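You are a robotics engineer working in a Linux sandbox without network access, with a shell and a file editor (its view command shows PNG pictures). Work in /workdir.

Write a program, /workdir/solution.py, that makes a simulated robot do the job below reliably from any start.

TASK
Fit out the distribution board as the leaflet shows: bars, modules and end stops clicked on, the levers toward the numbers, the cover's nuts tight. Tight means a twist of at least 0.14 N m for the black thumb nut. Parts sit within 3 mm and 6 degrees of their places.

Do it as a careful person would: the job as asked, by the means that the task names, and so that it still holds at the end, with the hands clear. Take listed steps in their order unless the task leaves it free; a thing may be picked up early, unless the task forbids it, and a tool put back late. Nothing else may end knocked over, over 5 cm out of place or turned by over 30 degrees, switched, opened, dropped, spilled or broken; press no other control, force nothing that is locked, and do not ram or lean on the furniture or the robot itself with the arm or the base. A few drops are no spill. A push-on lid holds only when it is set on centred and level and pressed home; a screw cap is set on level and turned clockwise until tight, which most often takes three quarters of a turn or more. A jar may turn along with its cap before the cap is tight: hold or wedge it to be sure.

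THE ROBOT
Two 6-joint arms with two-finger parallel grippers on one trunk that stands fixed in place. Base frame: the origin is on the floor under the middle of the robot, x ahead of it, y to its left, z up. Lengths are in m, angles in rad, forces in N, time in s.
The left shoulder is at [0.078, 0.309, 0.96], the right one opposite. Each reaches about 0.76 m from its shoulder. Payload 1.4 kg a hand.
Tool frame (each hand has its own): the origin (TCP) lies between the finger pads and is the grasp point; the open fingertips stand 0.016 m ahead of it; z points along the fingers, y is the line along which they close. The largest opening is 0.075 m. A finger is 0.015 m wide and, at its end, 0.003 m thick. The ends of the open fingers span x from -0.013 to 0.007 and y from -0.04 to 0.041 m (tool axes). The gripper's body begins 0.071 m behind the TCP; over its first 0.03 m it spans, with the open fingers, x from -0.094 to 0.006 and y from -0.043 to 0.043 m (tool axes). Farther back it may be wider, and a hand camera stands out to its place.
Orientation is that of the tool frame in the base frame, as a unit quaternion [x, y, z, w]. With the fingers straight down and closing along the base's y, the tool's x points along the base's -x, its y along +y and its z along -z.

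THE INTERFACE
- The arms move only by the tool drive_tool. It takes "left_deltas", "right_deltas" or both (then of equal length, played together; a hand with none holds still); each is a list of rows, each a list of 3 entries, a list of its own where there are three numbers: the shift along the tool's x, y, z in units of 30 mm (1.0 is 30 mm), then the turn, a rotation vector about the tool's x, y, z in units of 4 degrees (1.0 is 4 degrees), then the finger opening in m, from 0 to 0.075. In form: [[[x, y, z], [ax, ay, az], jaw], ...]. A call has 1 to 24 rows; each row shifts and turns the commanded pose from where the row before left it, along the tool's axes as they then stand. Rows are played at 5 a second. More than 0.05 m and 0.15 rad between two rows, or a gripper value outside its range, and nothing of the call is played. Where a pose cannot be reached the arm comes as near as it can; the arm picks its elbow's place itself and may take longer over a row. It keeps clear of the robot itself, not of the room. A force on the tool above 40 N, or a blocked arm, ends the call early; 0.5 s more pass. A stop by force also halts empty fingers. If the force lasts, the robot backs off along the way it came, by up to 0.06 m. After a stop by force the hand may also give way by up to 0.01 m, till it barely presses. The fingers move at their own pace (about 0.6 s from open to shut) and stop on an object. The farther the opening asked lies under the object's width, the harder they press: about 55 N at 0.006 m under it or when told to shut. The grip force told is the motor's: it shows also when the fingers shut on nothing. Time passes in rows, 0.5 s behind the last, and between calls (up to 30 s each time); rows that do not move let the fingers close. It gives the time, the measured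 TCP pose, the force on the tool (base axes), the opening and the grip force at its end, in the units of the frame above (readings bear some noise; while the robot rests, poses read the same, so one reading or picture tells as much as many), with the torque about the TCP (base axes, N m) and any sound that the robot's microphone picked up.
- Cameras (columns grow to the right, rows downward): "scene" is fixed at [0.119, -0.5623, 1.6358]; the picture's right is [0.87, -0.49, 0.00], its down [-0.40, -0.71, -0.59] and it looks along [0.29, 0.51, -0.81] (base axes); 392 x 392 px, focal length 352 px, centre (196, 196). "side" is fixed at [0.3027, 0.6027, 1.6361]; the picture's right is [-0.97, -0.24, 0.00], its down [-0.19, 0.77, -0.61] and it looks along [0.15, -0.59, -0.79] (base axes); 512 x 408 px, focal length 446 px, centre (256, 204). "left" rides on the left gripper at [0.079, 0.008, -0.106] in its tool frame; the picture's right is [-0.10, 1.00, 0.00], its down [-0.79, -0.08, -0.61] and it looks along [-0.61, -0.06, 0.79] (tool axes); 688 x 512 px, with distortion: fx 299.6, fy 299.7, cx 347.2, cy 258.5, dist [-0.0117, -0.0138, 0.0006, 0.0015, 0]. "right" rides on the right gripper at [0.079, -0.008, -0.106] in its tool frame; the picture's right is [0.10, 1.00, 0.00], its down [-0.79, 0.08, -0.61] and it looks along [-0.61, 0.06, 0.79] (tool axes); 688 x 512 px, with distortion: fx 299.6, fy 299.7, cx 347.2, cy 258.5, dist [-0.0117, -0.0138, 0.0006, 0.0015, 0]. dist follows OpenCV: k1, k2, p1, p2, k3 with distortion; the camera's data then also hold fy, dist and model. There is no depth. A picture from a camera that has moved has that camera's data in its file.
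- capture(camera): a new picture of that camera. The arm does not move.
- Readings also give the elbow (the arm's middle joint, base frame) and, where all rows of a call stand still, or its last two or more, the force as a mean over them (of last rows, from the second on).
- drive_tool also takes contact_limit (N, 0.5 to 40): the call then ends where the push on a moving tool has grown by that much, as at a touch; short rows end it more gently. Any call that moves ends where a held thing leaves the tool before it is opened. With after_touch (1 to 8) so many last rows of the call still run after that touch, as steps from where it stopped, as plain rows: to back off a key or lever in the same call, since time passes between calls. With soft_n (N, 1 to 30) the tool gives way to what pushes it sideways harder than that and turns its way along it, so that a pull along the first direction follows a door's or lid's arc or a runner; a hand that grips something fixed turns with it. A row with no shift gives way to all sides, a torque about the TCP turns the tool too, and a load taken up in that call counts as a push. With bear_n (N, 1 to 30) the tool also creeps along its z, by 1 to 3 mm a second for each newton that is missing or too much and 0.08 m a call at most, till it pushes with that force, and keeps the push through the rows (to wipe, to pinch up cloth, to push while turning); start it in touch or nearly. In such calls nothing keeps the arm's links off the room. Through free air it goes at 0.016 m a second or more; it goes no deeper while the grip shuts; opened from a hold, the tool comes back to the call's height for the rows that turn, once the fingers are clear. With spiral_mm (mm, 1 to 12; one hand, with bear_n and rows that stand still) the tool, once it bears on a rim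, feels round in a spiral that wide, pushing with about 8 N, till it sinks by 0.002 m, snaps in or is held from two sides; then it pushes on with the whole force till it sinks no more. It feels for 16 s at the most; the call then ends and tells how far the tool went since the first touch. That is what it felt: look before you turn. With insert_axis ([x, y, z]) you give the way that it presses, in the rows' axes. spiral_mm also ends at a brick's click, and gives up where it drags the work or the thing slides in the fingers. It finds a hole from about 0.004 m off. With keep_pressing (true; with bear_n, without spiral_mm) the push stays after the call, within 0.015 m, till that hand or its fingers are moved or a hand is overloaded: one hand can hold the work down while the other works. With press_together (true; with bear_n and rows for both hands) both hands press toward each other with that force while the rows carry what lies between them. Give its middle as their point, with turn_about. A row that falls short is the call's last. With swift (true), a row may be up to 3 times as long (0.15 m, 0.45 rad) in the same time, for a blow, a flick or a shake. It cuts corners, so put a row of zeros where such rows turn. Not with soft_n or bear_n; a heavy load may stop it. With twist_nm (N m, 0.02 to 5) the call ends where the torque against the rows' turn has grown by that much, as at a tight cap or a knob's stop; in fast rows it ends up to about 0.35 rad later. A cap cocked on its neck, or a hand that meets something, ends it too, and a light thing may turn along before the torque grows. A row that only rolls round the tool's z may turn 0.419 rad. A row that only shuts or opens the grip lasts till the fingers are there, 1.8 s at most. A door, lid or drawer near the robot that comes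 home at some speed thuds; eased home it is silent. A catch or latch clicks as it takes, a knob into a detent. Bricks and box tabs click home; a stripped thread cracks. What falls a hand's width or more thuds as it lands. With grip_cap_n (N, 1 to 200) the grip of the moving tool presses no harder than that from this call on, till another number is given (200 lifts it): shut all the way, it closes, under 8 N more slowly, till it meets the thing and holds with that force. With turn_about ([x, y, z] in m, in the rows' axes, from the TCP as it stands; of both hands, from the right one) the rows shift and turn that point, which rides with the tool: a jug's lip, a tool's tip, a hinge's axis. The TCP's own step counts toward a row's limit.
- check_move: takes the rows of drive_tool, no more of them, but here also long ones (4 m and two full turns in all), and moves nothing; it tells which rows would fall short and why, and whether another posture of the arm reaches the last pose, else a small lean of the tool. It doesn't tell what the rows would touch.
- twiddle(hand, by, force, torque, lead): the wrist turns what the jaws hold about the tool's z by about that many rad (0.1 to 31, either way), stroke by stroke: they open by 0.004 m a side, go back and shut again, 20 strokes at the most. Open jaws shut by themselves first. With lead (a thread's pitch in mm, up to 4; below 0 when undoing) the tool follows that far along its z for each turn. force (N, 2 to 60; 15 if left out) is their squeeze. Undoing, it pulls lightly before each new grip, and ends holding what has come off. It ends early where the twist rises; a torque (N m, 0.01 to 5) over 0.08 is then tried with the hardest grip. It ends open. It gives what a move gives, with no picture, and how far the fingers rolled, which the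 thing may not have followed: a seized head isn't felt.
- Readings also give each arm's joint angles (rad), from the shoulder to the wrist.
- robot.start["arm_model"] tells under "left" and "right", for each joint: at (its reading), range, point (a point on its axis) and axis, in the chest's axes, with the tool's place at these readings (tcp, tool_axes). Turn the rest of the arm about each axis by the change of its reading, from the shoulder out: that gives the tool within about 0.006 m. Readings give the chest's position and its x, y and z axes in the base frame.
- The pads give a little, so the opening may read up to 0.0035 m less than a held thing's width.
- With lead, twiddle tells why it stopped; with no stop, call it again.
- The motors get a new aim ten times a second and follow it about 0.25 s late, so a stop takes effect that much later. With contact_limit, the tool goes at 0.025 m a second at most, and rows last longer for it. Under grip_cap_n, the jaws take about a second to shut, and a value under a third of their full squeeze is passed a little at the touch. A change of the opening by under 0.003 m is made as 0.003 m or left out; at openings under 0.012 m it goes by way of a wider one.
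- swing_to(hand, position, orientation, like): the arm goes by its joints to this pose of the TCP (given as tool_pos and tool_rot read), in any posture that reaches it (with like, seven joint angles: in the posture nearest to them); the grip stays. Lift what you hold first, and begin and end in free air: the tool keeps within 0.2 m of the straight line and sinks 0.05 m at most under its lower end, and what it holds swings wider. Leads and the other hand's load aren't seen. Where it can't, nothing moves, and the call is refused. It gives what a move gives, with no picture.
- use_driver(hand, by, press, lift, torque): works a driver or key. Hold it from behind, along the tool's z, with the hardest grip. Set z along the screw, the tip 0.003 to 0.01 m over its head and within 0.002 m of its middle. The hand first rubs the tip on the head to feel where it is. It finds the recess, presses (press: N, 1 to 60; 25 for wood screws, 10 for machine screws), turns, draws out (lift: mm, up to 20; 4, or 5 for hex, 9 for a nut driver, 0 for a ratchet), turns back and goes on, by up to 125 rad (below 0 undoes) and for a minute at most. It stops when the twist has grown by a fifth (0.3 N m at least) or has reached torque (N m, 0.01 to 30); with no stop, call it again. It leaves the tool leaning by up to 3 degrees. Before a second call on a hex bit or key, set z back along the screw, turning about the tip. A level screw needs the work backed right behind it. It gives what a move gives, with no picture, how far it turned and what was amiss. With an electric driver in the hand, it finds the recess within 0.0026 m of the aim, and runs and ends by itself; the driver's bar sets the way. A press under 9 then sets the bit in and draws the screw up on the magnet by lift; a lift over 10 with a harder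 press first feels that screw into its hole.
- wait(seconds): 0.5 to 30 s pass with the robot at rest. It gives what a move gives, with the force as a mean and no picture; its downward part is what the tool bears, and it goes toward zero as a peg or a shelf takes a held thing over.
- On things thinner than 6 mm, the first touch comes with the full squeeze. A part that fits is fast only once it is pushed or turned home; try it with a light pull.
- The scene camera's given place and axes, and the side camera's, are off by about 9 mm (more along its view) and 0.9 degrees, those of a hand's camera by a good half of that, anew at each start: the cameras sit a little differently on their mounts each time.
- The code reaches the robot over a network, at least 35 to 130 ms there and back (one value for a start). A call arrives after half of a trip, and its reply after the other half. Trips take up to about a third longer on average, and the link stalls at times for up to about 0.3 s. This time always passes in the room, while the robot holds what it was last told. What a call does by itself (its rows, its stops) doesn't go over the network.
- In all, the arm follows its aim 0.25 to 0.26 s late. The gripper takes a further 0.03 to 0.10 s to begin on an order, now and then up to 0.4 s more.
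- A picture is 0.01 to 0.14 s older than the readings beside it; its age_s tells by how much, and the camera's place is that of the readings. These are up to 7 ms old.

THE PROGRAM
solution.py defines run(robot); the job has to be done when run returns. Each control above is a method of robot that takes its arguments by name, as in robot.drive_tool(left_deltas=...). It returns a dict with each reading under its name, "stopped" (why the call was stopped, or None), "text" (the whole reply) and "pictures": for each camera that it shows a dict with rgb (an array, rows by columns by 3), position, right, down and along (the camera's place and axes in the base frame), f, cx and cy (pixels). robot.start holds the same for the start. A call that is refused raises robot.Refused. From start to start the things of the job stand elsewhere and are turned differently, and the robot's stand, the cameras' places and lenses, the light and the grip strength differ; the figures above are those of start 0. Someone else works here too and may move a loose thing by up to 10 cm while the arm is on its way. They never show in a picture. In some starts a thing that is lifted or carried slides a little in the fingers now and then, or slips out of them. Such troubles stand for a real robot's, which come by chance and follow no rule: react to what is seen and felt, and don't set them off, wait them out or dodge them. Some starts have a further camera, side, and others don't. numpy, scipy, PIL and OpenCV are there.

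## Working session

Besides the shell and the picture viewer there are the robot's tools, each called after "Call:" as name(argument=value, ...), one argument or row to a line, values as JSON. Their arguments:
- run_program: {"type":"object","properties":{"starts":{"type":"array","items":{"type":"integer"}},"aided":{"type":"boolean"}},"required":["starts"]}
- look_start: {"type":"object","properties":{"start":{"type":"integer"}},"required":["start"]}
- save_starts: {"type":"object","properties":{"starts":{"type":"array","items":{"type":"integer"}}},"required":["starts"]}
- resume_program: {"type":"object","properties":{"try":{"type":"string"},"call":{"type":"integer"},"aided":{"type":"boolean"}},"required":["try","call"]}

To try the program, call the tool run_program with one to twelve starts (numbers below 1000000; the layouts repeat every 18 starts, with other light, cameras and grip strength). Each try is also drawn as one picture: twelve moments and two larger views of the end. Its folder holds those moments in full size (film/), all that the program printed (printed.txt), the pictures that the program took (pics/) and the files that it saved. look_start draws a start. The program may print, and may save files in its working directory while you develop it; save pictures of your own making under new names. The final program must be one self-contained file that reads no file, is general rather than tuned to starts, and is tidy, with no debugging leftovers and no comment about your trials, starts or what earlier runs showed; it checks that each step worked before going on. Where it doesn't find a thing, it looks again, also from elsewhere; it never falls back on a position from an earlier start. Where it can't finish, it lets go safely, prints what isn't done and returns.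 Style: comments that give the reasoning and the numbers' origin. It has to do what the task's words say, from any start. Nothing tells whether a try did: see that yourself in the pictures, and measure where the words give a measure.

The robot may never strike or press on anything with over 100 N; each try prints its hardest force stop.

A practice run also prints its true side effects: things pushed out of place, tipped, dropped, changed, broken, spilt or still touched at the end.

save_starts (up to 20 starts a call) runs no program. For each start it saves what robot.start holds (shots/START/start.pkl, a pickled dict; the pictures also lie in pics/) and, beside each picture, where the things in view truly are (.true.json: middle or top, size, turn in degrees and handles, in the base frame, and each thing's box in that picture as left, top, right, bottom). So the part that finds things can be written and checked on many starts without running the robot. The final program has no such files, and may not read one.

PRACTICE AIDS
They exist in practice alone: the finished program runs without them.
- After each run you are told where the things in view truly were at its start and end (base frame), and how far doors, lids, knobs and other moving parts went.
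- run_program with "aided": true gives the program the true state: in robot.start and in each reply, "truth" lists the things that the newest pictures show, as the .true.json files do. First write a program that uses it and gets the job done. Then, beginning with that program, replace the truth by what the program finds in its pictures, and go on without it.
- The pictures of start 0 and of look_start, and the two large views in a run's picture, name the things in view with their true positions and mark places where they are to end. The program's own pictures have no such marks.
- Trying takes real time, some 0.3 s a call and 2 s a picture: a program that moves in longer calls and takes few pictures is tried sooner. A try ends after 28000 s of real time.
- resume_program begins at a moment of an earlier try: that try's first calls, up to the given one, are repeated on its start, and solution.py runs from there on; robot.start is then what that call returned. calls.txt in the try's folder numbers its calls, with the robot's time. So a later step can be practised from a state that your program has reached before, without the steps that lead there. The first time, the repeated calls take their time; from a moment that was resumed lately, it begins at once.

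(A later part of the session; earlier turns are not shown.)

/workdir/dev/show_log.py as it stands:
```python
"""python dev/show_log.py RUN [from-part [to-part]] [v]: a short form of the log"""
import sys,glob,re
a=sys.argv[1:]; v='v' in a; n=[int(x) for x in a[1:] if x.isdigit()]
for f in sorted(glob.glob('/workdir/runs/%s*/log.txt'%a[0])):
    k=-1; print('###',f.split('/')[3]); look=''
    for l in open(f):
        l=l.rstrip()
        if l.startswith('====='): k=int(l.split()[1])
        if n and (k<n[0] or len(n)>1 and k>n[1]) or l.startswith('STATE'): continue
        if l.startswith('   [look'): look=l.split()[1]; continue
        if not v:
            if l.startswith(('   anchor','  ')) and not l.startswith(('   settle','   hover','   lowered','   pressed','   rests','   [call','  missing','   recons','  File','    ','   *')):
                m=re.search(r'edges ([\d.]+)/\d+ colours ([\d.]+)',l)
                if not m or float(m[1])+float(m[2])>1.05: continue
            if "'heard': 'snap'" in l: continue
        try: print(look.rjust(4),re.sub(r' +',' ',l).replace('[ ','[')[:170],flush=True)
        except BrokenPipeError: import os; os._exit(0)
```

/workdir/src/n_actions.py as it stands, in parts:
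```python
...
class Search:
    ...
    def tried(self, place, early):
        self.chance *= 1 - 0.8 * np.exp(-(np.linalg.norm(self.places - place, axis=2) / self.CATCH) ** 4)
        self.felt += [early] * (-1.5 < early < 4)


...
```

Call:
run_program(
  starts=[0,2,3,5,6,8,9,17],
  aided=true,
)

```text
start 0: the program ran to its end; ended at 126 s after 54 calls; force stops 0; side effects: none; picture: runs/040_start0/film.png
truly, at the start (base frame, m): black cable entry middle [0.532, 0.367, 0.751], turned 145.0 degrees; black cable entry middle [0.541, -0.219, 0.751], turned 108.0 degrees; copper busbar middle [0.313, 0.073, 0.743], turned 101.0 degrees; board cover middle [0.676, -0.035, 0.771], turned -90.0 degrees; wide red main switch middle [0.365, 0.316, 0.758], turned -139.0 degrees; wide black leakage breaker middle [0.715, -0.26, 0.758], turned -85.0 degrees; yellow band breaker middle [0.575, 0.161, 0.778], turned -102.0 degrees; blue band breaker middle [0.343, 0.208, 0.778], turned -68.0 degrees; blue band breaker middle [0.594, -0.281, 0.778], turned -103.0 degrees; red band breaker middle [0.461, -0.242, 0.778], turned -87.0 degrees; green band breaker middle [0.472, 0.216, 0.778], turned -72.0 degrees; red band breaker middle [0.443, 0.141, 0.778], turned -90.0 degrees; green band breaker middle [0.424, -0.332, 0.778], turned -103.0 degrees; plain blank module middle [0.581, -0.366, 0.749], turned 35.0 degrees; grey end stop middle [0.691, 0.212, 0.745], turned -42.0 degrees; black thumb nut middle [0.381, 0.091, 0.747], turned 96.0 degrees
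truly, at the end (base frame, m): black cable entry middle [0.532, 0.367, 0.751], turned 145.0 degrees; black cable entry middle [0.541, -0.219, 0.751], turned 108.0 degrees; copper busbar middle [0.313, 0.073, 0.743], turned 101.0 degrees; board cover middle [0.676, -0.035, 0.771], turned -90.0 degrees; wide red main switch middle [0.365, 0.316, 0.758], turned -139.0 degrees; wide black leakage breaker middle [0.715, -0.26, 0.758], turned -85.0 degrees; yellow band breaker middle [0.575, 0.161, 0.778], turned -102.0 degrees; blue band breaker middle [0.343, 0.208, 0.778], turned -68.0 degrees; blue band breaker middle [0.594, -0.281, 0.778], turned -103.0 degrees; red band breaker middle [0.461, -0.242, 0.778], turned -87.0 degrees; green band breaker middle [0.472, 0.216, 0.778], turned -72.0 degrees; red band breaker middle [0.443, 0.141, 0.778], turned -90.0 degrees; green band breaker middle [0.424, -0.332, 0.778], turned -103.0 degrees; plain blank module middle [0.581, -0.366, 0.749], turned 35.0 degrees; grey end stop middle [0.691, 0.212, 0.745], turned -42.0 degrees; black thumb nut middle [0.381, 0.091, 0.747], turned 96.0 degrees

start 2: the program ran to its end; ended at 237 s after 112 calls; force stops 0; side effects: none; picture: runs/040_start2/film.png
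truly, at the start (base frame, m): black cable entry middle [0.374, 0.367, 0.751], turned 3.0 degrees; black cable entry middle [0.346, -0.332, 0.751], turned -145.0 degrees; copper busbar middle [0.528, -0.023, 0.748], turned -90.0 degrees; board cover middle [0.668, -0.044, 0.771], turned -91.0 degrees; wide red main switch middle [0.466, 0.326, 0.758], turned 146.0 degrees; wide black leakage breaker middle [0.687, -0.342, 0.758], turned -114.0 degrees; yellow band breaker middle [0.544, 0.169, 0.778], turned -88.0 degrees; blue band breaker middle [0.435, 0.218, 0.778], turned -85.0 degrees; blue band breaker middle [0.556, -0.306, 0.778], turned -73.0 degrees; red band breaker middle [0.394, -0.23, 0.778], turned -90.0 degrees; green band breaker middle [0.544, 0.225, 0.778], turned -63.0 degrees; red band breaker middle [0.375, 0.14, 0.778], turned -92.0 degrees; green band breaker middle [0.374, -0.278, 0.778], turned -92.0 degrees; plain blank module middle [0.552, -0.25, 0.775], turned -80.0 degrees; grey end stop middle [0.741, 0.245, 0.745], turned -106.0 degrees; black thumb nut middle [0.67, 0.238, 0.747], turned 4.0 degrees
truly, at the end (base frame, m): black cable entry middle [0.374, 0.367, 0.751], turned 3.0 degrees; black cable entry middle [0.346, -0.332, 0.751], turned -145.0 degrees; copper busbar middle [0.416, 0.448, 0.743], turned -60.0 degrees; board cover middle [0.668, -0.044, 0.771], turned -91.0 degrees; wide red main switch middle [0.466, 0.326, 0.758], turned 146.0 degrees; wide black leakage breaker middle [0.687, -0.342, 0.758], turned -114.0 degrees; yellow band breaker middle [0.544, 0.169, 0.778], turned -88.0 degrees; blue band breaker middle [0.435, 0.218, 0.778], turned -85.0 degrees; blue band breaker middle [0.556, -0.306,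 0.778], turned -73.0 degrees; red band breaker middle [0.394, -0.23, 0.778], turned -90.0 degrees; green band breaker middle [0.544, 0.225, 0.778], turned -63.0 degrees; red band breaker middle [0.372, 0.142, 0.778], turned -90.0 degrees; green band breaker middle [0.374, -0.278, 0.778], turned -92.0 degrees; plain blank module middle [0.552, -0.25, 0.775], turned -80.0 degrees; grey end stop middle [0.741, 0.245, 0.745], turned -106.0 degrees; black thumb nut middle [0.67, 0.238, 0.747], turned 4.0 degrees

start 3: the program ran to its end; ended at 100 s after 61 calls; force stops 0; side effects: board neutral is still touched; picture: runs/040_start3/film.png
truly, at the start (base frame, m): black cable entry middle [0.421, 0.22, 0.751], turned 25.0 degrees; black cable entry middle [0.501, -0.472, 0.751], turned 170.0 degrees; copper busbar middle [0.439, -0.119, 0.743], turned -85.0 degrees; board cover middle [0.722, -0.133, 0.771], turned -86.0 degrees; wide red main switch middle [0.749, 0.105, 0.758], turned 38.0 degrees; wide black leakage breaker middle [0.644, -0.482, 0.758], turned -76.0 degrees; yellow band breaker middle [0.626, 0.073, 0.778], turned -90.0 degrees; blue band breaker middle [0.436, 0.1, 0.778], turned -92.0 degrees; blue band breaker middle [0.623, -0.368, 0.778], turned -81.0 degrees; red band breaker middle [0.488, -0.323, 0.778], turned -99.0 degrees; green band breaker middle [0.615, 0.154, 0.778], turned -66.0 degrees; red band breaker middle [0.496, 0.05, 0.778], turned -84.0 degrees; green band breaker middle [0.456, -0.384, 0.778], turned -83.0 degrees; plain blank module middle [0.78, -0.388, 0.749], turned -127.0 degrees; grey end stop middle [0.631, 0.25, 0.745], turned 103.0 degrees; black thumb nut middle [0.556, 0.226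, 0.747], turned -139.0 degrees
truly, at the end (base frame, m): black cable entry middle [0.421, 0.22, 0.751], turned 25.0 degrees; black cable entry middle [0.501, -0.472, 0.751], turned 170.0 degrees; copper busbar middle [0.439, -0.119, 0.743], turned -85.0 degrees; board cover middle [0.722, -0.133, 0.771], turned -86.0 degrees; wide red main switch middle [0.749, 0.105, 0.758], turned 38.0 degrees; wide black leakage breaker middle [0.644, -0.482, 0.758], turned -76.0 degrees; yellow band breaker middle [0.626, 0.073, 0.778], turned -90.0 degrees; blue band breaker middle [0.436, 0.1, 0.778], turned -92.0 degrees; blue band breaker middle [0.623, -0.368, 0.778], turned -81.0 degrees; red band breaker middle [0.488, -0.323, 0.778], turned -99.0 degrees; green band breaker middle [0.615, 0.154, 0.778], turned -66.0 degrees; red band breaker middle [0.496, 0.05, 0.778], turned -84.0 degrees; green band breaker middle [0.456, -0.384, 0.778], turned -83.0 degrees; plain blank module middle [0.78, -0.388, 0.749], turned -127.0 degrees; grey end stop middle [0.631, 0.25, 0.745], turned 103.0 degrees; black thumb nut middle [0.556, 0.226, 0.747], turned -139.0 degrees
EXC

start 5: the program ran to its end; ended at 238 s after 105 calls; force stops 0; side effects: none; picture: runs/040_start5/film.png
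truly, at the start (base frame, m): black cable entry middle [0.488, 0.306, 0.751], turned -152.0 degrees; black cable entry middle [0.667, -0.323, 0.751], turned 83.0 degrees; copper busbar middle [0.303, -0.063, 0.743], turned 97.0 degrees; board cover middle [0.682, -0.049, 0.771], turned -88.0 degrees; wide red main switch middle [0.735, 0.225, 0.758], turned -168.0 degrees; wide black leakage breaker middle [0.499, -0.363, 0.758], turned 15.0 degrees; yellow band breaker middle [0.55, 0.136, 0.778], turned -100.0 degrees; blue band breaker middle [0.433, 0.234, 0.778], turned -85.0 degrees; blue band breaker middle [0.616, -0.281, 0.778], turned -88.0 degrees; red band breaker middle [0.432, -0.224, 0.778], turned -109.0 degrees; green band breaker middle [0.539, 0.207, 0.778], turned -72.0 degrees; red band breaker middle [0.425, 0.183, 0.778], turned -95.0 degrees; green band breaker middle [0.455, -0.288, 0.778], turned -89.0 degrees; plain blank module middle [0.54, -0.236, 0.775], turned -93.0 degrees; grey end stop middle [0.65, 0.167, 0.745], turned -81.0 degrees; black thumb nut middle [0.307, 0.049, 0.747], turned 23.0 degrees
truly, at the end (base frame, m): black cable entry middle [0.488, 0.306, 0.751], turned -152.0 degrees; black cable entry middle [0.667, -0.323, 0.751], turned 83.0 degrees; copper busbar middle [0.303, -0.063, 0.743], turned 97.0 degrees; board cover middle [0.682, -0.049, 0.771], turned -88.0 degrees; wide red main switch middle [0.735, 0.225, 0.758], turned -168.0 degrees; wide black leakage breaker middle [0.499, -0.363, 0.758], turned 15.0 degrees; yellow band breaker middle [0.55, 0.136, 0.778], turned -100.0 degrees; blue band breaker middle [0.433, 0.234, 0.778], turned -85.0 degrees; blue band breaker middle [0.616, -0.281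, 0.778], turned -88.0 degrees; red band breaker middle [0.432, -0.224, 0.778], turned -109.0 degrees; green band breaker middle [0.539, 0.207, 0.778], turned -72.0 degrees; red band breaker middle [0.425, 0.183, 0.778], turned -95.0 degrees; green band breaker middle [0.455, -0.288, 0.778], turned -89.0 degrees; plain blank module middle [0.54, -0.236, 0.775], turned -93.0 degrees; grey end stop middle [0.65, 0.167, 0.745], turned -81.0 degrees; black thumb nut middle [0.307, 0.049, 0.747], turned 23.0 degrees

start 6: the program ran to its end; ended at 209 s after 115 calls; force stops 0; side effects: board neutral is still touched; picture: runs/040_start6/film.png
truly, at the start (base frame, m): black cable entry middle [0.45, 0.359, 0.751], turned -178.0 degrees; black cable entry middle [0.599, -0.262, 0.751], turned 146.0 degrees; copper busbar middle [0.435, 0.017, 0.748], turned -75.0 degrees; board cover middle [0.676, 0.019, 0.771], turned 83.0 degrees; wide red main switch middle [0.669, 0.294, 0.758], turned -98.0 degrees; wide black leakage breaker middle [0.701, -0.226, 0.758], turned 17.0 degrees; yellow band breaker middle [0.583, 0.211, 0.778], turned -83.0 degrees; blue band breaker middle [0.398, 0.244, 0.778], turned -90.0 degrees; blue band breaker middle [0.591, -0.175, 0.778], turned -97.0 degrees; red band breaker middle [0.45, -0.184, 0.778], turned -83.0 degrees; green band breaker middle [0.516, 0.254, 0.778], turned -88.0 degrees; red band breaker middle [0.427, 0.205, 0.778], turned -83.0 degrees; green band breaker middle [0.423, -0.235, 0.778], turned -97.0 degrees; plain blank module middle [0.319, -0.117, 0.749], turned -159.0 degrees; grey end stop middle [0.449, 0.455, 0.745], turned -9.0 degrees; black thumb nut middle [0.339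, 0.35, 0.747], turned 158.0 degrees
truly, at the end (base frame, m): black cable entry middle [0.45, 0.359, 0.751], turned -178.0 degrees; black cable entry middle [0.599, -0.262, 0.751], turned 146.0 degrees; copper busbar middle [0.321, 0.433, 0.743], turned 90.0 degrees; board cover middle [0.676, 0.019, 0.771], turned 83.0 degrees; wide red main switch middle [0.669, 0.294, 0.758], turned -98.0 degrees; wide black leakage breaker middle [0.701, -0.226, 0.758], turned 17.0 degrees; yellow band breaker middle [0.583, 0.211, 0.778], turned -83.0 degrees; blue band breaker middle [0.398, 0.244, 0.778], turned -90.0 degrees; blue band breaker middle [0.591, -0.175, 0.778], turned -97.0 degrees; red band breaker middle [0.45, -0.184, 0.778], turned -83.0 degrees; green band breaker middle [0.516, 0.254, 0.778], turned -88.0 degrees; red band breaker middle [0.427, 0.205, 0.778], turned -83.0 degrees; green band breaker middle [0.423, -0.235, 0.778], turned -97.0 degrees; plain blank module middle [0.319, -0.117, 0.749], turned -159.0 degrees; grey end stop middle [0.449, 0.455, 0.745], turned -9.0 degrees; black thumb nut middle [0.339, 0.35, 0.747], turned 158.0 degrees
EXC

start 8: the program ran to its end; ended at 142 s after 83 calls; force stops 0; side effects: board neutral is still touched; picture: runs/040_start8/film.png
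truly, at the start (base frame, m): black cable entry middle [0.441, 0.386, 0.751], turned -167.0 degrees; black cable entry middle [0.72, -0.318, 0.751], turned -52.0 degrees; copper busbar middle [0.444, -0.032, 0.748], turned 90.0 degrees; board cover middle [0.689, 0.05, 0.771], turned 91.0 degrees; wide red main switch middle [0.631, 0.365, 0.758], turned 56.0 degrees; wide black leakage breaker middle [0.719, -0.206, 0.758], turned 60.0 degrees; yellow band breaker middle [0.536, 0.158, 0.778], turned -78.0 degrees; blue band breaker middle [0.394, 0.251, 0.778], turned -114.0 degrees; blue band breaker middle [0.59, -0.296, 0.778], turned -89.0 degrees; red band breaker middle [0.426, -0.248, 0.778], turned -84.0 degrees; green band breaker middle [0.515, 0.207, 0.778], turned -89.0 degrees; red band breaker middle [0.393, 0.174, 0.778], turned -65.0 degrees; green band breaker middle [0.479, -0.336, 0.778], turned -72.0 degrees; plain blank module middle [0.605, -0.223, 0.749], turned 152.0 degrees; grey end stop middle [0.491, 0.278, 0.745], turned 16.0 degrees; black thumb nut middle [0.75, 0.234, 0.747], turned 170.0 degrees
truly, at the end (base frame, m): black cable entry middle [0.441, 0.386, 0.751], turned -167.0 degrees; black cable entry middle [0.72, -0.318, 0.751], turned -52.0 degrees; copper busbar middle [0.317, 0.339, 0.743], turned 90.0 degrees; board cover middle [0.689, 0.05, 0.771], turned 91.0 degrees; wide red main switch middle [0.631, 0.365, 0.758], turned 56.0 degrees; wide black leakage breaker middle [0.719, -0.206, 0.758], turned 60.0 degrees; yellow band breaker middle [0.536, 0.158, 0.778], turned -78.0 degrees; blue band breaker middle [0.394, 0.251, 0.778], turned -114.0 degrees; blue band breaker middle [0.59, -0.296, 0.778], turned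 -89.0 degrees; red band breaker middle [0.426, -0.248, 0.778], turned -84.0 degrees; green band breaker middle [0.515, 0.207, 0.778], turned -89.0 degrees; red band breaker middle [0.393, 0.174, 0.778], turned -65.0 degrees; green band breaker middle [0.479, -0.336, 0.778], turned -72.0 degrees; plain blank module middle [0.605, -0.223, 0.749], turned 152.0 degrees; grey end stop middle [0.491, 0.278, 0.745], turned 16.0 degrees; black thumb nut middle [0.75, 0.234, 0.747], turned 170.0 degrees
EXC

start 9: the program ran to its end; ended at 340 s after 188 calls; force stops 0; side effects: none; picture: runs/040_start9/film.png
truly, at the start (base frame, m): black cable entry middle [0.324, 0.104, 0.751], turned -179.0 degrees; black cable entry middle [0.337, -0.346, 0.751], turned 68.0 degrees; copper busbar middle [0.52, -0.102, 0.75], turned -90.0 degrees; board cover middle [0.679, -0.026, 0.771], turned -96.0 degrees; wide red main switch middle [0.398, 0.391, 0.758], turned 157.0 degrees; wide black leakage breaker middle [0.541, -0.375, 0.758], turned -133.0 degrees; yellow band breaker middle [0.531, 0.167, 0.778], turned -98.0 degrees; blue band breaker middle [0.39, 0.226, 0.778], turned -111.0 degrees; blue band breaker middle [0.545, -0.29, 0.778], turned -89.0 degrees; red band breaker middle [0.345, -0.221, 0.778], turned -68.0 degrees; green band breaker middle [0.513, 0.239, 0.778], turned -74.0 degrees; red band breaker middle [0.36, 0.151, 0.778], turned -82.0 degrees; green band breaker middle [0.432, -0.28, 0.778], turned -89.0 degrees; plain blank module middle [0.648, -0.237, 0.749], turned 152.0 degrees; grey end stop middle [0.691, 0.183, 0.745], turned -100.0 degrees; black thumb nut middle [0.596, 0.32, 0.747], turned 115.0 degrees
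truly, at the end (base frame, m): black cable entry middle [0.324, 0.104, 0.751], turned -179.0 degrees; black cable entry middle [0.337, -0.346, 0.751], turned 68.0 degrees; copper busbar middle [0.318, 0.051, 0.743], turned 179.0 degrees; board cover middle [0.679, -0.026, 0.771], turned -96.0 degrees; wide red main switch middle [0.398, 0.391, 0.758], turned 157.0 degrees; wide black leakage breaker middle [0.541, -0.375, 0.758], turned -133.0 degrees; yellow band breaker middle [0.531, 0.167, 0.778], turned -98.0 degrees; blue band breaker middle [0.39, 0.226, 0.778], turned -111.0 degrees; blue band breaker middle [0.545, -0.29, 0.778], turned -89.0 degrees; red band breaker middle [0.345, -0.221, 0.778], turned -68.0 degrees; green band breaker middle [0.513, 0.239, 0.778], turned -74.0 degrees; red band breaker middle [0.36, 0.151, 0.778], turned -82.0 degrees; green band breaker middle [0.432, -0.28, 0.778], turned -89.0 degrees; plain blank module middle [0.648, -0.237, 0.749], turned 152.0 degrees; grey end stop middle [0.691, 0.183, 0.745], turned -100.0 degrees; black thumb nut middle [0.596, 0.32, 0.747], turned 115.0 degrees

start 17: the program ran to its end; ended at 140 s after 87 calls; force stops 0; side effects: board neutral is still touched; picture: runs/040_start17/film.png
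truly, at the start (base frame, m): black cable entry middle [0.343, 0.105, 0.751], turned -138.0 degrees; black cable entry middle [0.446, -0.351, 0.751], turned 168.0 degrees; copper busbar middle [0.523, 0.006, 0.749], turned -85.0 degrees; board cover middle [0.676, -0.031, 0.771], turned -89.0 degrees; wide red main switch middle [0.747, 0.276, 0.758], turned 58.0 degrees; wide black leakage breaker middle [0.744, -0.324, 0.758], turned -104.0 degrees; yellow band breaker middle [0.578, 0.16, 0.778], turned -72.0 degrees; blue band breaker middle [0.443, 0.252, 0.778], turned -103.0 degrees; blue band breaker middle [0.542, -0.336, 0.778], turned -88.0 degrees; red band breaker middle [0.477, -0.242, 0.778], turned -76.0 degrees; green band breaker middle [0.603, 0.225, 0.778], turned -110.0 degrees; red band breaker middle [0.405, 0.172, 0.778], turned -111.0 degrees; green band breaker middle [0.438, -0.29, 0.778], turned -88.0 degrees; plain blank module middle [0.342, -0.359, 0.749], turned -132.0 degrees; grey end stop middle [0.603, 0.346, 0.745], turned -31.0 degrees; black thumb nut middle [0.333, 0.331, 0.747], turned -117.0 degrees
truly, at the end (base frame, m): black cable entry middle [0.343, 0.105, 0.751], turned -138.0 degrees; black cable entry middle [0.446, -0.351, 0.751], turned 168.0 degrees; copper busbar middle [0.431, 0.415, 0.743], turned -31.0 degrees; board cover middle [0.676, -0.031, 0.771], turned -89.0 degrees; wide red main switch middle [0.747, 0.276, 0.758], turned 58.0 degrees; wide black leakage breaker middle [0.744, -0.324, 0.758], turned -104.0 degrees; yellow band breaker middle [0.578, 0.16, 0.778], turned -72.0 degrees; blue band breaker middle [0.443, 0.252, 0.778], turned -103.0 degrees; blue band breaker middle [0.542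, -0.336, 0.778], turned -88.0 degrees; red band breaker middle [0.477, -0.242, 0.778], turned -76.0 degrees; green band breaker middle [0.603, 0.225, 0.778], turned -110.0 degrees; red band breaker middle [0.405, 0.172, 0.778], turned -111.0 degrees; green band breaker middle [0.438, -0.29, 0.778], turned -88.0 degrees; plain blank module middle [0.342, -0.359, 0.749], turned -132.0 degrees; grey end stop middle [0.603, 0.346, 0.745], turned -31.0 degrees; black thumb nut middle [0.333, 0.331, 0.747], turned -117.0 degrees
EXC
```

```bash
cd /workdir; ls runs | tail -9; for d in $(ls -d runs/* | tail -8); do echo $d; grep -E "GAVE|END|wall|Error|Watchdog" $d/log.txt | head; grep "=====" $d/log.txt | tail -1; done
```

```text
039_start8
040_start0
040_start17
040_start2
040_start3
040_start5
040_start6
040_start8
040_start9
runs/040_start0
GAVE UP blue bar
END t=126 calls 54
wall 337 cpu 70
===== 0 blue bar
runs/040_start17
    if not install(scene,KINDS[name],seat_of(scene,place)): print('GAVE UP',name); break
TypeError: can't multiply sequence by non-int of type 'numpy.bool'
wall 351 cpu 65
===== 0 blue bar
runs/040_start2
GAVE UP blue bar
END t=237 calls 112
wall 505 cpu 115
===== 0 blue bar
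runs/040_start3
    if not install(scene,KINDS[name],seat_of(scene,place)): print('GAVE UP',name); break
TypeError: can't multiply sequence by non-int of type 'numpy.bool'
wall 292 cpu 49
===== 0 blue bar
runs/040_start5
GAVE UP blue bar
END t=238 calls 105
wall 468 cpu 93
===== 0 blue bar
runs/040_start6
    if not install(scene,KINDS[name],seat_of(scene,place)): print('GAVE UP',name); break
TypeError: can't multiply sequence by non-int of type 'numpy.bool'
wall 442 cpu 87
===== 0 blue bar
runs/040_start8
    if not install(scene,KINDS[name],seat_of(scene,place)): print('GAVE UP',name); break
TypeError: can't multiply sequence by non-int of type 'numpy.bool'
wall 378 cpu 73
===== 0 blue bar
runs/040_start9
GAVE UP blue bar
END t=340 calls 188
wall 568 cpu 162
===== 0 blue bar
```

```bash
cd /workdir; sed -i 's/self.felt += \[early\] \* (-1.5 < early < 4)/self.felt += [early] if -1.5 < early < 4 else []/' src/n_actions.py; python dev/show_log.py 040_start0 0 0 v | head -70; python dev/show_log.py 040_start9 0 0 | head -70
```

```text
### 040_start0
     ===== 0 blue bar
     PLAN blue bar piL10/22 ofL66/22 taR52/12 fiR40/12 3.4 t=30 call 29 cpu 45
      anchor 0.76/17 [-0.76 -0.043 -0.617] [0.002 0.08 -0.023]
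  31  locate blue bar edges 0.76/150 colours 0.89 shown 0.99 [-0.411 -0.797 0.298] [0.031 -0.047 -0.356]
  31  anchor 0.00/6 [0. 0. 0.] [0. 0. 0.]
  33  locate blue bar edges 0.77/164 colours 0.90 shown 1.00 [0.469 0.289 0.079] [0.028 -0.008 0.194]
  33  settle 3 [0.971 0.073 2.455] miss 2.0 room 0.61 [-11. 0.6 0.5]
  33  closed 21.4 on 22.0 miss [0.705 0.551 2.831]
  33  anchor 0.77/9 [0.213 -0.183 0.307] [-0.052 -0.003 0.01 ]
  33  held blue bar edges 0.77/0 colours 0.89 shown 0.99 [0.5 0.2 0.4][-0. 0.3 0. ] wide 0.77 [0.5 0.2 0.4][-0.2 0.3 0. ]
  40 PLAN blue bar ofL66/22 taR52/12 fiR40/12 3.3 t=72 call 40 cpu 49
  40  anchor 0.88/450 [-3.349 -3.118 2.095] [-0.344 0.156 -0.36 ]
  40  held blue bar edges 0.72/0 colours 0.91 shown 0.99 [0.6 0.4 0.2][0.1 0.9 -0.1] wide 0.69 [0.6 0.4 0.4][0.4 1.1 -0.1]
  43  anchor 0.80/450 [-8.189 2.276 -3.627] [0.169 1.069 0.494]
  45  locate blue bar edges 0.60/154 colours 0.82 shown 0.78 [0.969 -1.277 -0.536] [-2.419 -0.567 -1.728]
  45  anchor 0.79/450 [-0.141 -0.244 -0.278] [0.026 -0.024 -0.03 ]
  47  locate blue bar edges 0.67/149 colours 0.81 shown 0.75 [0.32 0.588 0.196] [0.299 0.14 -0.182]
  47  closed 12.0 on 12.0 miss [-0.228 0.469 -0.734]
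  47 blue bar: no free way for the left arm
  47 PLAN blue bar fiR41/12 1.4 t=94 call 51 cpu 51
  47 blue bar: no free way for the left arm
  47 PLAN blue bar fiR41/12 1.4 t=94 call 51 cpu 52
  47 blue bar: no free way for the left arm
  47 PLAN blue bar fiR41/12 1.4 t=94 call 51 cpu 54
  47 blue bar: no free way for the left arm
  47 PLAN blue bar fiR41/12 1.4 t=94 call 51 cpu 55
  47 blue bar: no free way for the left arm
  47 PLAN blue bar fiR41/12 1.4 t=94 call 51 cpu 57
  47 blue bar: no free way for the left arm
  47 PLAN blue bar fiR41/12 1.4 t=94 call 51 cpu 58
  47 blue bar: no free way for the left arm
  47 PLAN blue bar fiR41/12 1.4 t=94 call 51 cpu 60
  47 blue bar: no free way for the left arm
  47 PLAN blue bar fiR41/12 1.4 t=94 call 51 cpu 61
  47 blue bar: no free way for the left arm
  47 GAVE UP blue bar
  47 leaving: no free way for the left arm
  47 leaving: no free way for the left arm
  47 leaving: no free way for the left arm
  47 PLAN blue bar seR40/12 piR40/12 fiR40/12 2.2 t=94 call 51 cpu 64
  47 leaving: no free way for the left arm
  47 PLAN blue bar seR40/12 piR40/12 fiR40/12 2.2 t=94 call 51 cpu 67
  47 leaving: no free way for the left arm
  47 PLAN blue bar seR40/12 piR40/12 fiR40/12 2.5 t=94 call 51 cpu 70
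  47 leaving: no free way for the left arm
  47  [call 52 drive_tool] stopped in row 23 (right hand): the force on the tool changed by as much as was asked; the commanded pose now lies on the row's line, as far along a
  47 END t=126 calls 54
  47 wall 337 cpu 70
### 040_start9
     ===== 0 blue bar
     PLAN busbar piR10/12!~10 seR10/12 piL0/20 ofL47/20 taR44/6 fiR10/6 5.1 t=27 call 29 cpu 51
  31  settle 3 [-0.247 -1.126 -0.331] miss 1.2 room 0.34 [3.4 2.1 0.8]
  39 PLAN busbar seR9/12 piL0/20 ofL47/20 taR44/6 fiR10/6 3.0 t=68 call 39 cpu 54
  45 PLAN blue bar drL20/0! inf t=80 call 45 cpu 57
  48  settle 3 [-1.697 -0.049 -1.299] miss 1.7 room 0.33 [8.9 1.1 1.7]
  55 PLAN blue bar piL0/22 ofL47/22 taR49/12 fiR40/12 2.6 t=100 call 55 cpu 61
  59  settle 3 [-2.439 -0.473 -3.754] miss 3.6 room 0.36 [9.9 0.1 2.2]
  59 blue bar: the fingers do not get round the blue bar
  59 PLAN blue bar piL0/22 ofL47/22 taR49/12 fiR40/12 2.8 t=112 call 63 cpu 64
  67  locate blue bar edges 0.09/121 colours 0.24 shown 0.97 [3.728 1.195 0.093] [-0.002 -0.017 -0.951]
  67  settle 3 [-2.876 0.328 -4.128] miss 4.1 room 0.42 [-7.9 -1. -0.3]
  67 blue bar: the fingers do not get round the blue bar
  67 PLAN blue bar piL0/22 ofL47/22 taR49/12 fiR40/12 2.7 t=122 call 71 cpu 68
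  73  locate blue bar edges 0.14/141 colours 0.33 shown 1.00 [4.295 3.638 -0.033] [0.005 -0.02 0.046]
  75  locate blue bar edges 0.10/118 colours 0.26 shown 0.99 [3.75 0.92 0.025] [-0.005 -0.015 -1.09 ]
  75 blue bar: the jaws have missed the blue bar
  75  reconsidered leakage breaker leakage breaker 1.5198811176730067
  75 SURVEY
  75  missing []
  75 PLAN blue bar piL20/22 ofL42/22 taR70/12 fiR40/12 3.1 t=158 call 99 cpu 106
 103  settle 3 [-0.229 0.747 1.45 ] miss 1.3 room 0.41 [4. 1.2 -1.2]
 103 blue bar: the jaws have missed the blue bar
 103 PLAN blue bar piL20/22 ofL42/22 taR70/12 fiR40/12 3.0 t=201 call 110 cpu 110
 114  settle 3 [-2.277 0.868 1.012] miss 2.5 room 0.31 [-3.7 -1.2 -0.9]
 114 blue bar: the jaws have missed the blue bar
 114 PLAN blue bar piL10/22 ofL50/22 taR49/12 fiR40/12 2.9 t=215 call 121 cpu 114
 125  settle 3 [2.253 0.801 2.284] miss 2.9 room 0.22 [9.9 0.3 -0.3]
 125 blue bar: the jaws have missed the blue bar
 125 SURVEY
 125  missing []
 125 PLAN blue bar piL30/22 ofL43/22 taR70/12 fiR40/12 4.0 t=256 call 152 cpu 149
 156  settle 3 [2.77 1.512 5.651] miss 5.1 room 0.10 [-15.2 -3. 3.4]
 156 blue bar: the fingers do not get round the blue bar
 156 PLAN blue bar piL30/22 ofL43/22 taR70/12 fiR40/12 4.1 t=296 call 160 cpu 152
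 164 blue bar: the jaws have missed the blue bar
 164 PLAN blue bar piL30/22 ofL43/22 taR70/12 fiR40/12 4.7 t=307 call 169 cpu 156
 171 PLAN blue bar drL15/0! inf t=311 call 171 cpu 158
 178 PLAN blue bar piL20/22 ofL42/22 taR70/12 fiR40/12 3.1 t=323 call 178 cpu 162
 182 blue bar: the jaws have missed the blue bar
 182 GAVE UP blue bar
 182 END t=340 calls 188
 182 wall 568 cpu 162
```

```bash
cd /workdir; cat src/i_scene.py src/c_models.py
```

```text
# ---------------------------------------------------------------------------
# What is known of the scene, and how pictures improve it
# ---------------------------------------------------------------------------
def calibrate_camera(arm, shots):
    """Where the camera truly sits on the hand, from the outlines of the fingers at some openings."""
    along, pivot = arm.mount[:3, 2], arm.mount[:3, 3]
    doubt = spread(4.5, 0.4)
    doubt[:3, :3] += np.outer(along, along) * (6 * MM) ** 2
    backdrop, T = pose((0, 0, 0.6), DOWN), arm.mount
    for _ in range(2):
        T, covariance, scores = pose(T[:3, 3], arm.mount[:3, :3]), doubt, []
        for picture, jaw in shots:
            found = fit(View(picture, T), fingers_at(FINGERS, np.eye(4), jaw), [Body(PALMS[arm.side], np.eye(4))],
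                        backdrop, pivot, covariance + spread(0.1, 0.01))
            T, covariance = inv(found.move) @ T, found.covariance
            scores.append(found.score)
    if np.median(scores) < 0.5:
        raise Trouble("the %s camera does not show its fingers clearly" % arm.name)
    arm.mount = T


def pose_doubt(thing, shift, turn):
    """The covariance of a loose thing's pose, from so many mm and degrees in the ways in which it is free."""
    return spread((shift, shift, 0.01), (0.01, 0.01, turn)) if thing.flat else spread(shift, 1.5 * turn)


class Scene:
    def __init__(self, robot):
        self.calibration = Calibration()
        left, right = self.arms = [Arm(robot, name, self.calibration) for name in ("left", "right")]
        left.other, right.other = right, left
        self.base = Thing(BASE_KIND, self.calibration.board())
        self.fixtures = []  # the busbar's stand and the leaflet
        self.table_low, self.table_high = np.array([-0.3, -0.6]), np.array([0.38, 0.6])  # in the board's frame
        self.things = []

    def view(self, arm, picture=None):
        """A new picture of a hand's camera."""
        view = View(picture or arm.picture(), None)
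        view.arm, view.q, view.jaw = arm, arm.q, arm.width
        view.other_q, view.other_jaw = arm.other.q, arm.other.width
        self.place_camera(view)
        return view

    def place_camera(self, view):
        arm = view.arm
        tool, other = self.calibration.tool(arm.side, view.q), self.calibration.tool(-arm.side, view.other_q)
        view.T = tool @ arm.mount
        arm.carry()
        view.hand = (fingers_at(FINGER_MASKS, tool, view.jaw) + fingers_at(FINGER_MASKS, other, view.other_jaw)
                     + [Body(PALMS[arm.side], tool), Body(PALMS[-arm.side], other)])

    def board_parts(self):
        return [self.base] + [thing for thing in self.things if thing.fitted]

    def anchor(self, view):
        """Learn the arm's errors from the base and the parts fitted to it."""
        calibration, pivot = self.calibration, self.base.T[:3, 3]
        calibration.move_to(view.arm.side, view.q)
        self.place_camera(view)
        H = -calibration.sensitivity(view.arm.side, view.q, pivot)
        prior = H @ calibration.P @ H.T + spread(0.1, 0.02)
        found = fit(view, self.board_parts(), [t for t in self.things if not t.fitted], TABLE, pivot, prior, True)
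        if found.score > 0.45 and found.count > 60:
            calibration.learn(H, prior, found.twist, found.covariance)
            self.place_camera(view)
        return found

    def sight_base(self, view, guesses, doubt):
        """The best fit of the base from some guesses of its pose, as a sighting for the calibration; or None."""
        fits = [(fit(view, [Body(BASE, T)], [], TABLE, T[:3, 3], spread(20, 5), True, search=doubt), T) for T in guesses]
        fits = [(found.score, found, T) for found, T in fits if found.count > 120 and found.score > 0.52]
        if fits:
            _, found, T = max(fits, key=lambda entry: entry[0])
            return view.arm.side, view.q, view.arm.mount @ inv(view.T) @ found.move @ T, found.covariance
        return None

    def calibrate(self, views):
        """Find the base in the survey's views, and from that the errors of both arms."""
        sightings = {}
        for view in views:
            self.place_camera(view)
            if any(seen.arm is view.arm for seen in sightings):
                # The slots in the rail repeat every 18 mm, so a fit can catch one slot off.
                guesses = [self.base.T @ pose((0, dy * MM, 0)) for dy in (0, 18, -18)]
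            else:
                table = TableMap([view], TABLE, (0.3, -0.45), (0.75, 0.45))
                guesses = [T for _, T in table.candidates(BASE_KIND, BASE_KIND.rests[0], 4, angles=np.arange(-24, 25, 3) * DEG)]
            sighting = self.sight_base(view, guesses, spread((8, 8, 10), 1.5))
            if sighting:
                sightings[view] = sighting
                self.calibration.refit(sightings.values())
                self.base.T = self.calibration.board()
        if len({view.arm for view in sightings}) < 2:
            raise Trouble("the base is not seen by both hands")
        for view in views:
            self.place_camera(view)
        again = [self.sight_base(view, [self.base.T], spread(3, 0.5)) for view in views]
        self.calibration.refit([sighting for sighting in again if sighting])
        self.base.T = self.calibration.board()
        self.calibration.fix_board()

    def others(self, thing):
        return [other for other in [self.base] + self.fixtures + self.things if other is not thing]

    def best_views(self, views, thing, count):
        """The views that show a thing largest and least hidden."""
        others, ranked = self.others(thing), []
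        points = apply(thing.T, thing.shape.points[::max(1, len(thing.shape.points) // 25)])
        for view in views:
            rays = points - view.T[:3, 3]
            reach = np.linalg.norm(rays, axis=1)
            rays /= reach[:, None]
            shown = view.inside(view.project(points), 6) & (rays @ view.T[:3, 2] > 0.4)
            if shown.mean() > 0.5:
                shown &= cast(others + view.hand, view.T[:3, 3], rays, TABLE)[0] > reach - 3 * MM
                ranked.append((shown.mean() ** 2 / reach.mean(), view))
        return [view for worth, view in sorted(ranked, key=lambda entry: -entry[0])[:count] if worth > 0.4]

    def try_pose(self, views, kind, T, flat=True):
        """Refine a guess in the best views. Gives the thing and a score: edges plus colours, 2 at the most."""
        thing = Thing(kind, T)
        thing.flat = flat
        views, others = self.best_views(views, thing, 3), self.others(None)
        doubt, scores = pose_doubt(thing, 4, min(8.0, 0.35 / kind.shape.radius)), [(0.0, 1e-3)]
        for view in views + views[:1] * (not flat):
            pivot = thing.middle()
            prior = doubt + spread(1.2, 0.3)
            found = fit(view, [thing], others, TABLE, pivot, prior)
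            colours, shown = colour_match(view, Body(kind.shape, found.move @ thing.T), others)
            scores.append((found.score + colours, shown + 0.05))
            if found.score > 0.4:
                gain = doubt @ np.linalg.inv(prior)
                thing.T = twisted(thing.T, gain @ found.twist, pivot)
                doubt = doubt - gain @ (prior - found.covariance) @ gain.T + pose_doubt(thing, 0.5, 0.5)
        scores, weights = np.transpose(scores)
        return thing, float(scores @ weights / weights.sum())

    def try_propped(self, views, thing):
        """A thing that lies on the base or the stand is higher than on the table, and may lean: try some ways."""
        long_axis = thing.T[:3, np.argmax(thing.shape.high - thing.shape.low)]
        tried = []
        for lean in (0, 25, -25):
            T = twisted(thing.T, np.concatenate([3 * MM * Z, long_axis * lean * DEG]), thing.middle())
            while clearance([Body(thing.shape, T)], [self.base] + self.fixtures[:1]) < -2 * MM:
                T = shifted(T, 2 * MM * Z)
            tried.append(self.try_pose(views, thing.kind, T, False))
        return max(tried, key=lambda entry: entry[1])

    def missing(self, kind):
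        return kind.count - sum(thing.kind is kind for thing in self.things)

    def search(self, views, kinds, rests=slice(None), in_base=False, enough=1.2):
        """Add the missing things of some kinds. Kinds that look alike compete for each place."""
        if not any(self.missing(kind) for kind in kinds):
            return
        taken, tried = self.things + self.fixtures[1:] + [self.base] * (not in_base), []
        table = TableMap(views, self.base.T, self.table_low, self.table_high, taken)
        for kind in kinds:
            for rest in kind.rests[rests] if self.missing(kind) else ():
                guesses = table.candidates(kind, rest, self.missing(kind) + 2, taken)
                for score, T in guesses:
                    if score > 0.55 * guesses[0][0]:
                        tried.append(self.try_pose(views, kind, T))
                        if clearance(tried[-1][:1], [self.base] + self.fixtures[:1]) < -1 * MM and in_base:
                            tried[-1] = self.try_propped(views, tried[-1][0])
        for thing, score in sorted(tried, key=lambda entry: -entry[1]):
            if score > enough and self.missing(thing.kind) and all(overlap(thing, other) < 0.3 for other in self.things):
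                self.things.append(thing)
                thing.score = score
                self.reconsider(self.best_views(views, thing, 6), thing, 0.03)

    def agreement(self, views, body, others):
        """How well edges and colours agree with a body that is already in place, 2 at the most."""
        scores = [fit(view, [body], others, TABLE, body.middle(), spread(1.0, 0.5)).score + colour_match(view, body, others)[0]
                  for view in views]
        return sum(scores) / max(len(scores), 1)

    def reconsider(self, views, thing, margin):
        """Change a thing for a look-alike that suits the views better by a margin. Gives whether it changed."""
        others = self.others(thing)
        best, change = self.agreement(views, thing, others) + margin, None
        if DEBUG and len(views) == 1 and look_alikes(thing): print('   * alike %s %.2f' % (thing.kind.name, best - margin), *['%s %.2f' % (kind.name[:3], self.agreement(views, Body(kind.shape, T), others)) for kind, T in look_alikes(thing)])
        for kind, T in look_alikes(thing):
            if kind is thing.kind or self.missing(kind) or any(t.kind is kind and not t.fitted for t in self.things):
                score = self.agreement(views, Body(kind.shape, T), others)
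                if score > best:
                    best, change = score, (kind, T)
        if change:
            if DEBUG: print('   reconsidered', thing.kind.name, change[0].name, best)
            kind, thing.T = change
            if kind is not thing.kind and not self.missing(kind):
                twin = next(t for t in self.things if t.kind is kind and not t.fitted)
                twin.kind, twin.shape = thing.kind, thing.shape
            thing.kind, thing.shape = kind, kind.shape
        return bool(change)

    def find_fixtures(self, views):
        """The table's edges, the leaflet behind the board, and the stand in front of it."""
        table = TableMap(views, self.base.T, self.table_low, self.table_high)
        wood = table.layer(0, WOOD) > 210
        xs, ys = table.places[:, 0, 0], table.places[0, :, 1]
        rows, columns = xs[wood.mean(1) > 0.2], ys[wood.mean(0) > 0.15]
        self.table_low, self.table_high = np.array([rows[0], columns[0]]), np.array([rows[-1], columns[-1]])
        # The leaflet is 0.4 m wide and leans back by 20 degrees from a line 0.3 m behind the board's middle.
        bare = np.convolve(wood[(xs > 0.31) & (xs < 0.34)].mean(0), np.ones(int(0.4 / table.CELL)), "same")
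        y = ys[np.where(np.abs(ys) < 0.1, bare, np.inf).argmin()] / MM
        leaflet = Shape([Solid([(x, y + dy, z) for x, z in ((297, 0), (405, 310), (480, 0)) for dy in (-220, 220)], "unknown")], 8)
        stand = Body(REST, self.base.T @ pose((-0.135, 0, 0)))
        for view in self.best_views(views, stand, 2):
            found = fit(view, [stand], [self.base], TABLE, stand.middle(), spread((3, 3, 0.3), (0.1, 0.1, 2)))
            if found.score > 0.4:
                stand.T = found.move @ stand.T
        self.fixtures = [stand, Body(leaflet, self.base.T)]

    def find_things(self, views):
        """Look for all that is missing, first in the ways in which each thing usually lies."""
        breakers = [KINDS[band + " breaker"] for band in ("yellow", "blue", "red", "green")]
        self.search(views, [KINDS["cover"]])
        self.search(views, breakers, slice(1))
        self.search(views, [KINDS["busbar"]], in_base=True, enough=1.0)
        for names in (("blue bar", "green bar"), ("main switch", "leakage breaker", "blank module"),
                      ("end stop", "cable entry", "thumb nut")):
            self.search(views, [KINDS[name] for name in names])
        self.search(views, list(KINDS.values()), enough=1.0)

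    def locate(self, view, thing, shift=3.0, turn=4.0):
        """Measure a loose thing anew; it may be so many mm and degrees from where it is believed. Gives its score."""
        calibration, pivot, others = self.calibration, thing.middle(), self.others(thing)
        H = -calibration.sensitivity(view.arm.side, view.q, pivot)
        doubt = pose_doubt(thing, shift, turn)
        prior = H @ calibration.P @ H.T + doubt + spread(0.1, 0.05)
        found = fit(view, [thing], others, TABLE, pivot, prior)
        colours, shown = colour_match(view, Body(thing.shape, found.move @ thing.T), others)
        if found.score > 0.4 and found.score + colours > 0.9:
            calibration.learn(H, prior, found.twist, found.covariance)
            thing.T = twisted(thing.T, doubt @ np.linalg.solve(prior, found.twist), pivot)
            if view.arm.other.held is thing:
                view.arm.other.grip = inv(view.arm.other.tool()) @ thing.T
            self.place_camera(view)
        if DEBUG: print('   locate', thing.kind.name, 'edges %.2f/%d colours %.2f shown %.2f' % (found.score, found.count, colours, shown), found.twist[:3] / MM, found.twist[3:] / DEG)
        return found.score + colours

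    def fit_held(self, view, grip, doubt):
        """The best grip within about `doubt` mm or degrees of a given one, and its score. The flat jaws leave a thing
        little freedom but to slide and swivel."""
        thing, tool = view.arm.held, view.T @ inv(view.arm.mount)
        body, axes = Body(thing.shape, tool @ grip), np.kron(np.eye(2), tool[:3, :3])
        pivot = body.middle()
        prior = axes @ spread((doubt, 0.4, doubt), np.array([0.4, 1.4, 0.4]) * doubt) @ axes.T
        found = fit(view, [body], self.others(thing), TABLE, pivot, moved_covariance(prior, apply(tool, PAD), pivot))
        # Only its apparent size tells its distance, and bevelled edges make that 0.3 mm unsure. So a change of
        # distance is believed as far as the thing is seen to have slid across the picture too.
        ray, twist = pivot - view.T[:3, 3], found.twist.copy()
        along = (twist[:3] @ unit(ray)) * unit(ray)
        unsure, slid = 0.3 * MM * norm(ray) / thing.shape.radius, norm(twist[:3] - along) + 0.3 * MM
        twist[:3] -= along * unsure ** 2 / (unsure ** 2 + slid ** 2)
        return found.score, inv(tool) @ twisted(body.T, twist, pivot)

    def locate_held(self, view):
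        """Measure how the thing sits in the hand. One picture leaves some of that open, so the grip as it was first
        known is kept in mind until another suits the picture clearly better: then the thing has slid."""
        arm = view.arm
        colours, shown = colour_match(view, arm.held, self.others(arm.held))
        if shown < 0.55 * arm.most_shown:
            return
        arm.most_shown = max(arm.most_shown, shown)
        score, grip = self.fit_held(view, arm.first_grip, arm.grip_doubt)
        swivels = (0,) if score > 0.45 else (0, -20, 20)
        tries = [self.fit_held(view, twisted(arm.grip, np.array([0, 0, 0, 0, angle * DEG, 0]), PAD), 5.0) for angle in swivels]
        other_score, other = max(tries, key=lambda entry: entry[0])
        if DEBUG: print('   held', arm.held.kind.name, 'edges %.2f/0 colours %.2f shown %.2f' % (score, colours, shown), grip_change(arm.first_grip, grip), 'wide %.2f' % other_score, grip_change(arm.first_grip, other))
        if other_score > max(score + 0.12, 0.45):
            if DEBUG: print('   * slid', grip_change(arm.first_grip, other), '%.2f %.2f' % (score, other_score))
            arm.grip = arm.first_grip = other
            arm.grip_doubt = 1.5
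        elif score > 0.4:
            arm.grip = grip
        arm.carry()


# ---------------------------------------------------------------------------
# The parts (mm, measured in close pictures). Each is given as it sits in the
# board: x away from the robot, y along the rail, origin under its middle.
# ---------------------------------------------------------------------------
FLOOR, RAIL_TOP, WALL_TOP, POST_TOP = 4.0, 11.5, 26.0, 67.0
FOOT = 6.5  # height at which modules and end stops stand when on the rail
STUD_Y = 133.0
THREAD, PITCH = 6.0, 1.0  # a nut drops onto the thread so far above the cover, and goes down so much with a turn
SEAT_BORDERS = (122, 108, 72, 36, 18, 0, -18, -36, -54, -72, -90, -108, -122)
BANDS = ("red", "black", "yellow", "blue", "blue", "red", "green", "red", "green")


def make_base():
    walls = (FLOOR, WALL_TOP)
    solids = [box((-80, 80), (-146, 146), (0, FLOOR), "plastic"), box((76, 80), (-146, 146), walls, "plastic"),
              box((-80, -76), (-47.5, 47.5), walls, "plastic"), box((-17.5, 17.5), (-122, 122), (FLOOR, RAIL_TOP), "rail")]
    for s in (1, -1):
        solids += [box((-76, 76), (s * 142, s * 146), walls, "plastic"),
                   box((-80, -76), (s * 72.5, s * 146), walls, "plastic"),
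                   box((s * 27, s * 33), (-119, 119), (FLOOR, FOOT), "plastic"),
                   box((53, 69), (s * 15, s * 109), (FLOOR, 13), "plastic"),
                   rod(0, s * STUD_Y, 5.7, (FLOOR, POST_TOP), "plastic"), rod(0, s * STUD_Y, 2.9, (POST_TOP, 79.5), "steel"),
                   rod(61, s * 24, 2.4, (13, 19), "plastic", 8), rod(61, s * 100, 2.4, (13, 19), "plastic", 8)]
    solids += [decal((-52, -44), ys, FLOOR, band) for *ys, band in zip(SEAT_BORDERS[1:], SEAT_BORDERS[2:], BANDS)]
    solids += [decal((-3, 3), (a - 3, b + 3), RAIL_TOP, "slot") for a, b in zip(SEAT_BORDERS, SEAT_BORDERS[1:])]
    return Shape(solids)


def make_module(width, band):
    h = width / 2 - 0.2
    solids = [box((-42.5, 42.5), (-h, h), (5, 46), "plastic"), box((-22.5, 22.5), (-h, h), (46, 70), "plastic"),
              box((-42.5, -18), (-h, h), (0, 5), "plastic"), box((18, 42.5), (-h, h), (0, 5), "plastic")]
    if band:
        solids += [box((-18.7, -12.8), (3 - h, h - 3), (70, 76), band), decal((8, 21.3), (1 - h, h - 1), 70, band),
                   decal((-13, -3), (3 - h, h - 3), 70, "slot")]
        solids += [decal((s * 34.6, s * 38.4), (y - 4.4, y + 4.4), 46, "black")
                   for s in (1, -1) for y in ((0,) if width < 20 else (-9, 9))]
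    if band == "black":  # the leakage breaker's test button
        solids.append(box((10.5, 18.5), (-12, -1), (70, 71.5), "orange"))
    return Shape(solids, 2.5)


def make_bar(colour):
    screws = [rod(0, y, 2.6, (21.7, 22.8), "steel", 6) for y in range(-35, 36, 10)]
    return Shape([box((-6.05, 6.05), (-44.9, 44.9), (0, 13.8), colour),
                  box((-3.9, 3.9), (-39.9, 39.9), (13.8, 21.7), "brass")] + screws, 2.5)


def make_busbar():
    solids = [box((-3, 3), (-62, 62), (7.4, 12.4), "copper")]
    solids += [box((-1, 1), (y - 3, y + 3), (0, 7.4), "copper") for y in range(-54, 55, 18)]
    solids += [box((-3, 3), (y - 8.8, y + 8.8), (12.4, 20.4), "tab") for y in (-40, 0, 40)]
    return Shape(solids, 2.0)


def make_cover():
    top = (40, 43)
    solids = []
    for s in (1, -1):
        solids += [box((s * 23.5, s * 80), (-146, 146), top, "plastic"),
                   box((-23.5, 23.5), (s * 108.5, s * 146), top, "plastic"),
                   box((s * 77, s * 80), (-146, 146), (0, top[0]), "plastic"),
                   box((-77, 77), (s * 143, s * 146), (0, top[0]), "plastic"),
                   box((s * 53.2, s * 59.4), (-70, 70), (top[1], 61), "rib"),
                   rod(0, s * STUD_Y, 3.3, (top[1] - 0.01, top[1] + 0.02), "slot", 10, True)]
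        for layer, (paint, half, near, far) in enumerate((("black", 14.5, 39.5, 65.5), ("yellow", 11.5, 42.5, 64))):
            corners = ((far, 95 - half), (far, 95 + half), (near, 95))
            solids.append(Solid([(s * x, -s * y, top[1] + dz) for x, y in corners for dz in (-0.01, 0.02 + 0.02 * layer)],
                                paint, True))
    return Shape(solids)


BASE, COVER, BUSBAR = make_base(), make_cover(), make_busbar()
STOP = Shape([box((-24, 24), (-5, 5), (5, 40), "grey"), box((-24, -18), (-5, 5), (0, 5), "grey"),
              box((18, 24), (-5, 5), (0, 5), "grey")], 2.0)
ENTRY = Shape([box((-6.85, -2.6), (-15.6, 15.6), (0, 21.1), "black"), box((2.6, 6.85), (-15.6, 15.6), (0, 21.1), "black"),
               box((-2.6, 2.6), (-12, 12), (0, 21.1), "black")], 2.0)
NUT = Shape([rod(0, 0, 11, (4, 13.8), "charcoal", 20), rod(0, 0, 6, (0, 4), "charcoal"),
             rod(0, 0, 3.2, (13.79, 13.82), "hole", 10, True)], 2.0)
REST = Shape([box((s * 1.7, s * 11), (-65, 65), (0, 12), "stand") for s in (1, -1)])


# A finger in slices: z, its back and front in x, and its thickness (tool frame, from its outline in the hand's camera).
FINGER_SLICES = ((16.5, -5, 6, 2.5), (7, -14.2, 7, 3.6), (-3, -21.4, 6.5, 5.6), (-15, -28, 7.2, 7.8),
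                 (-29, -36.7, 7, 14.2), (-45, -50, 7, 21))


def make_finger(s, paint, pad=0.0):
    rings = [[(x, s * y, z + pad) for x in (back - pad, front + pad) for y in (0.45 - pad, 0.45 + thick + pad)]
             for z, back, front, thick in FINGER_SLICES]
    root = [(x, s * y, z) for x, z in ((9, -72), (9, -43), (-95, -46), (-95, -72)) for y in (-0.5, 26)]
    return Shape([Solid(a + b, paint) for a, b in zip(rings, rings[1:])] + [Solid(root, "unknown")], 2.5)


def make_palm(side):
    """The gripper's body, the wrist and the camera, whose own front is left out so as not to block its view."""
    lens = pose((79, 8 * side, -106), ry(-37.5 * DEG))
    camera = apply(lens, [(x, y, z) for x in (-22, 22) for y in (-23, 23) for z in (-14, -30)])
    return Shape([box((-95, 10), (-47, 47), (-101, -50), "unknown"), rod(-44, 0, 35, (-205, -101), "unknown", 8),
                  Solid(camera, "unknown"), box((-15, 62), (-20, 20), (-140, -122), "unknown")], 7.0)


PAD = np.array([0, 0, 0.01])  # the middle of the pads at the fingertips
FINGERS = [make_finger(s, "finger") for s in (1, -1)]
FINGER_MASKS = [make_finger(s, "unknown", 0.8) for s in (1, -1)]
PALMS = {side: make_palm(side) for side in (1, -1)}


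def fingers_at(shapes, T, jaw):
    return [Body(shape, T @ pose((0, s * jaw / 2, 0))) for s, shape in zip((1, -1), shapes)]


def hand_at(side, T, jaw):
    return fingers_at(FINGERS, T, jaw) + [Body(PALMS[side], T)]
```

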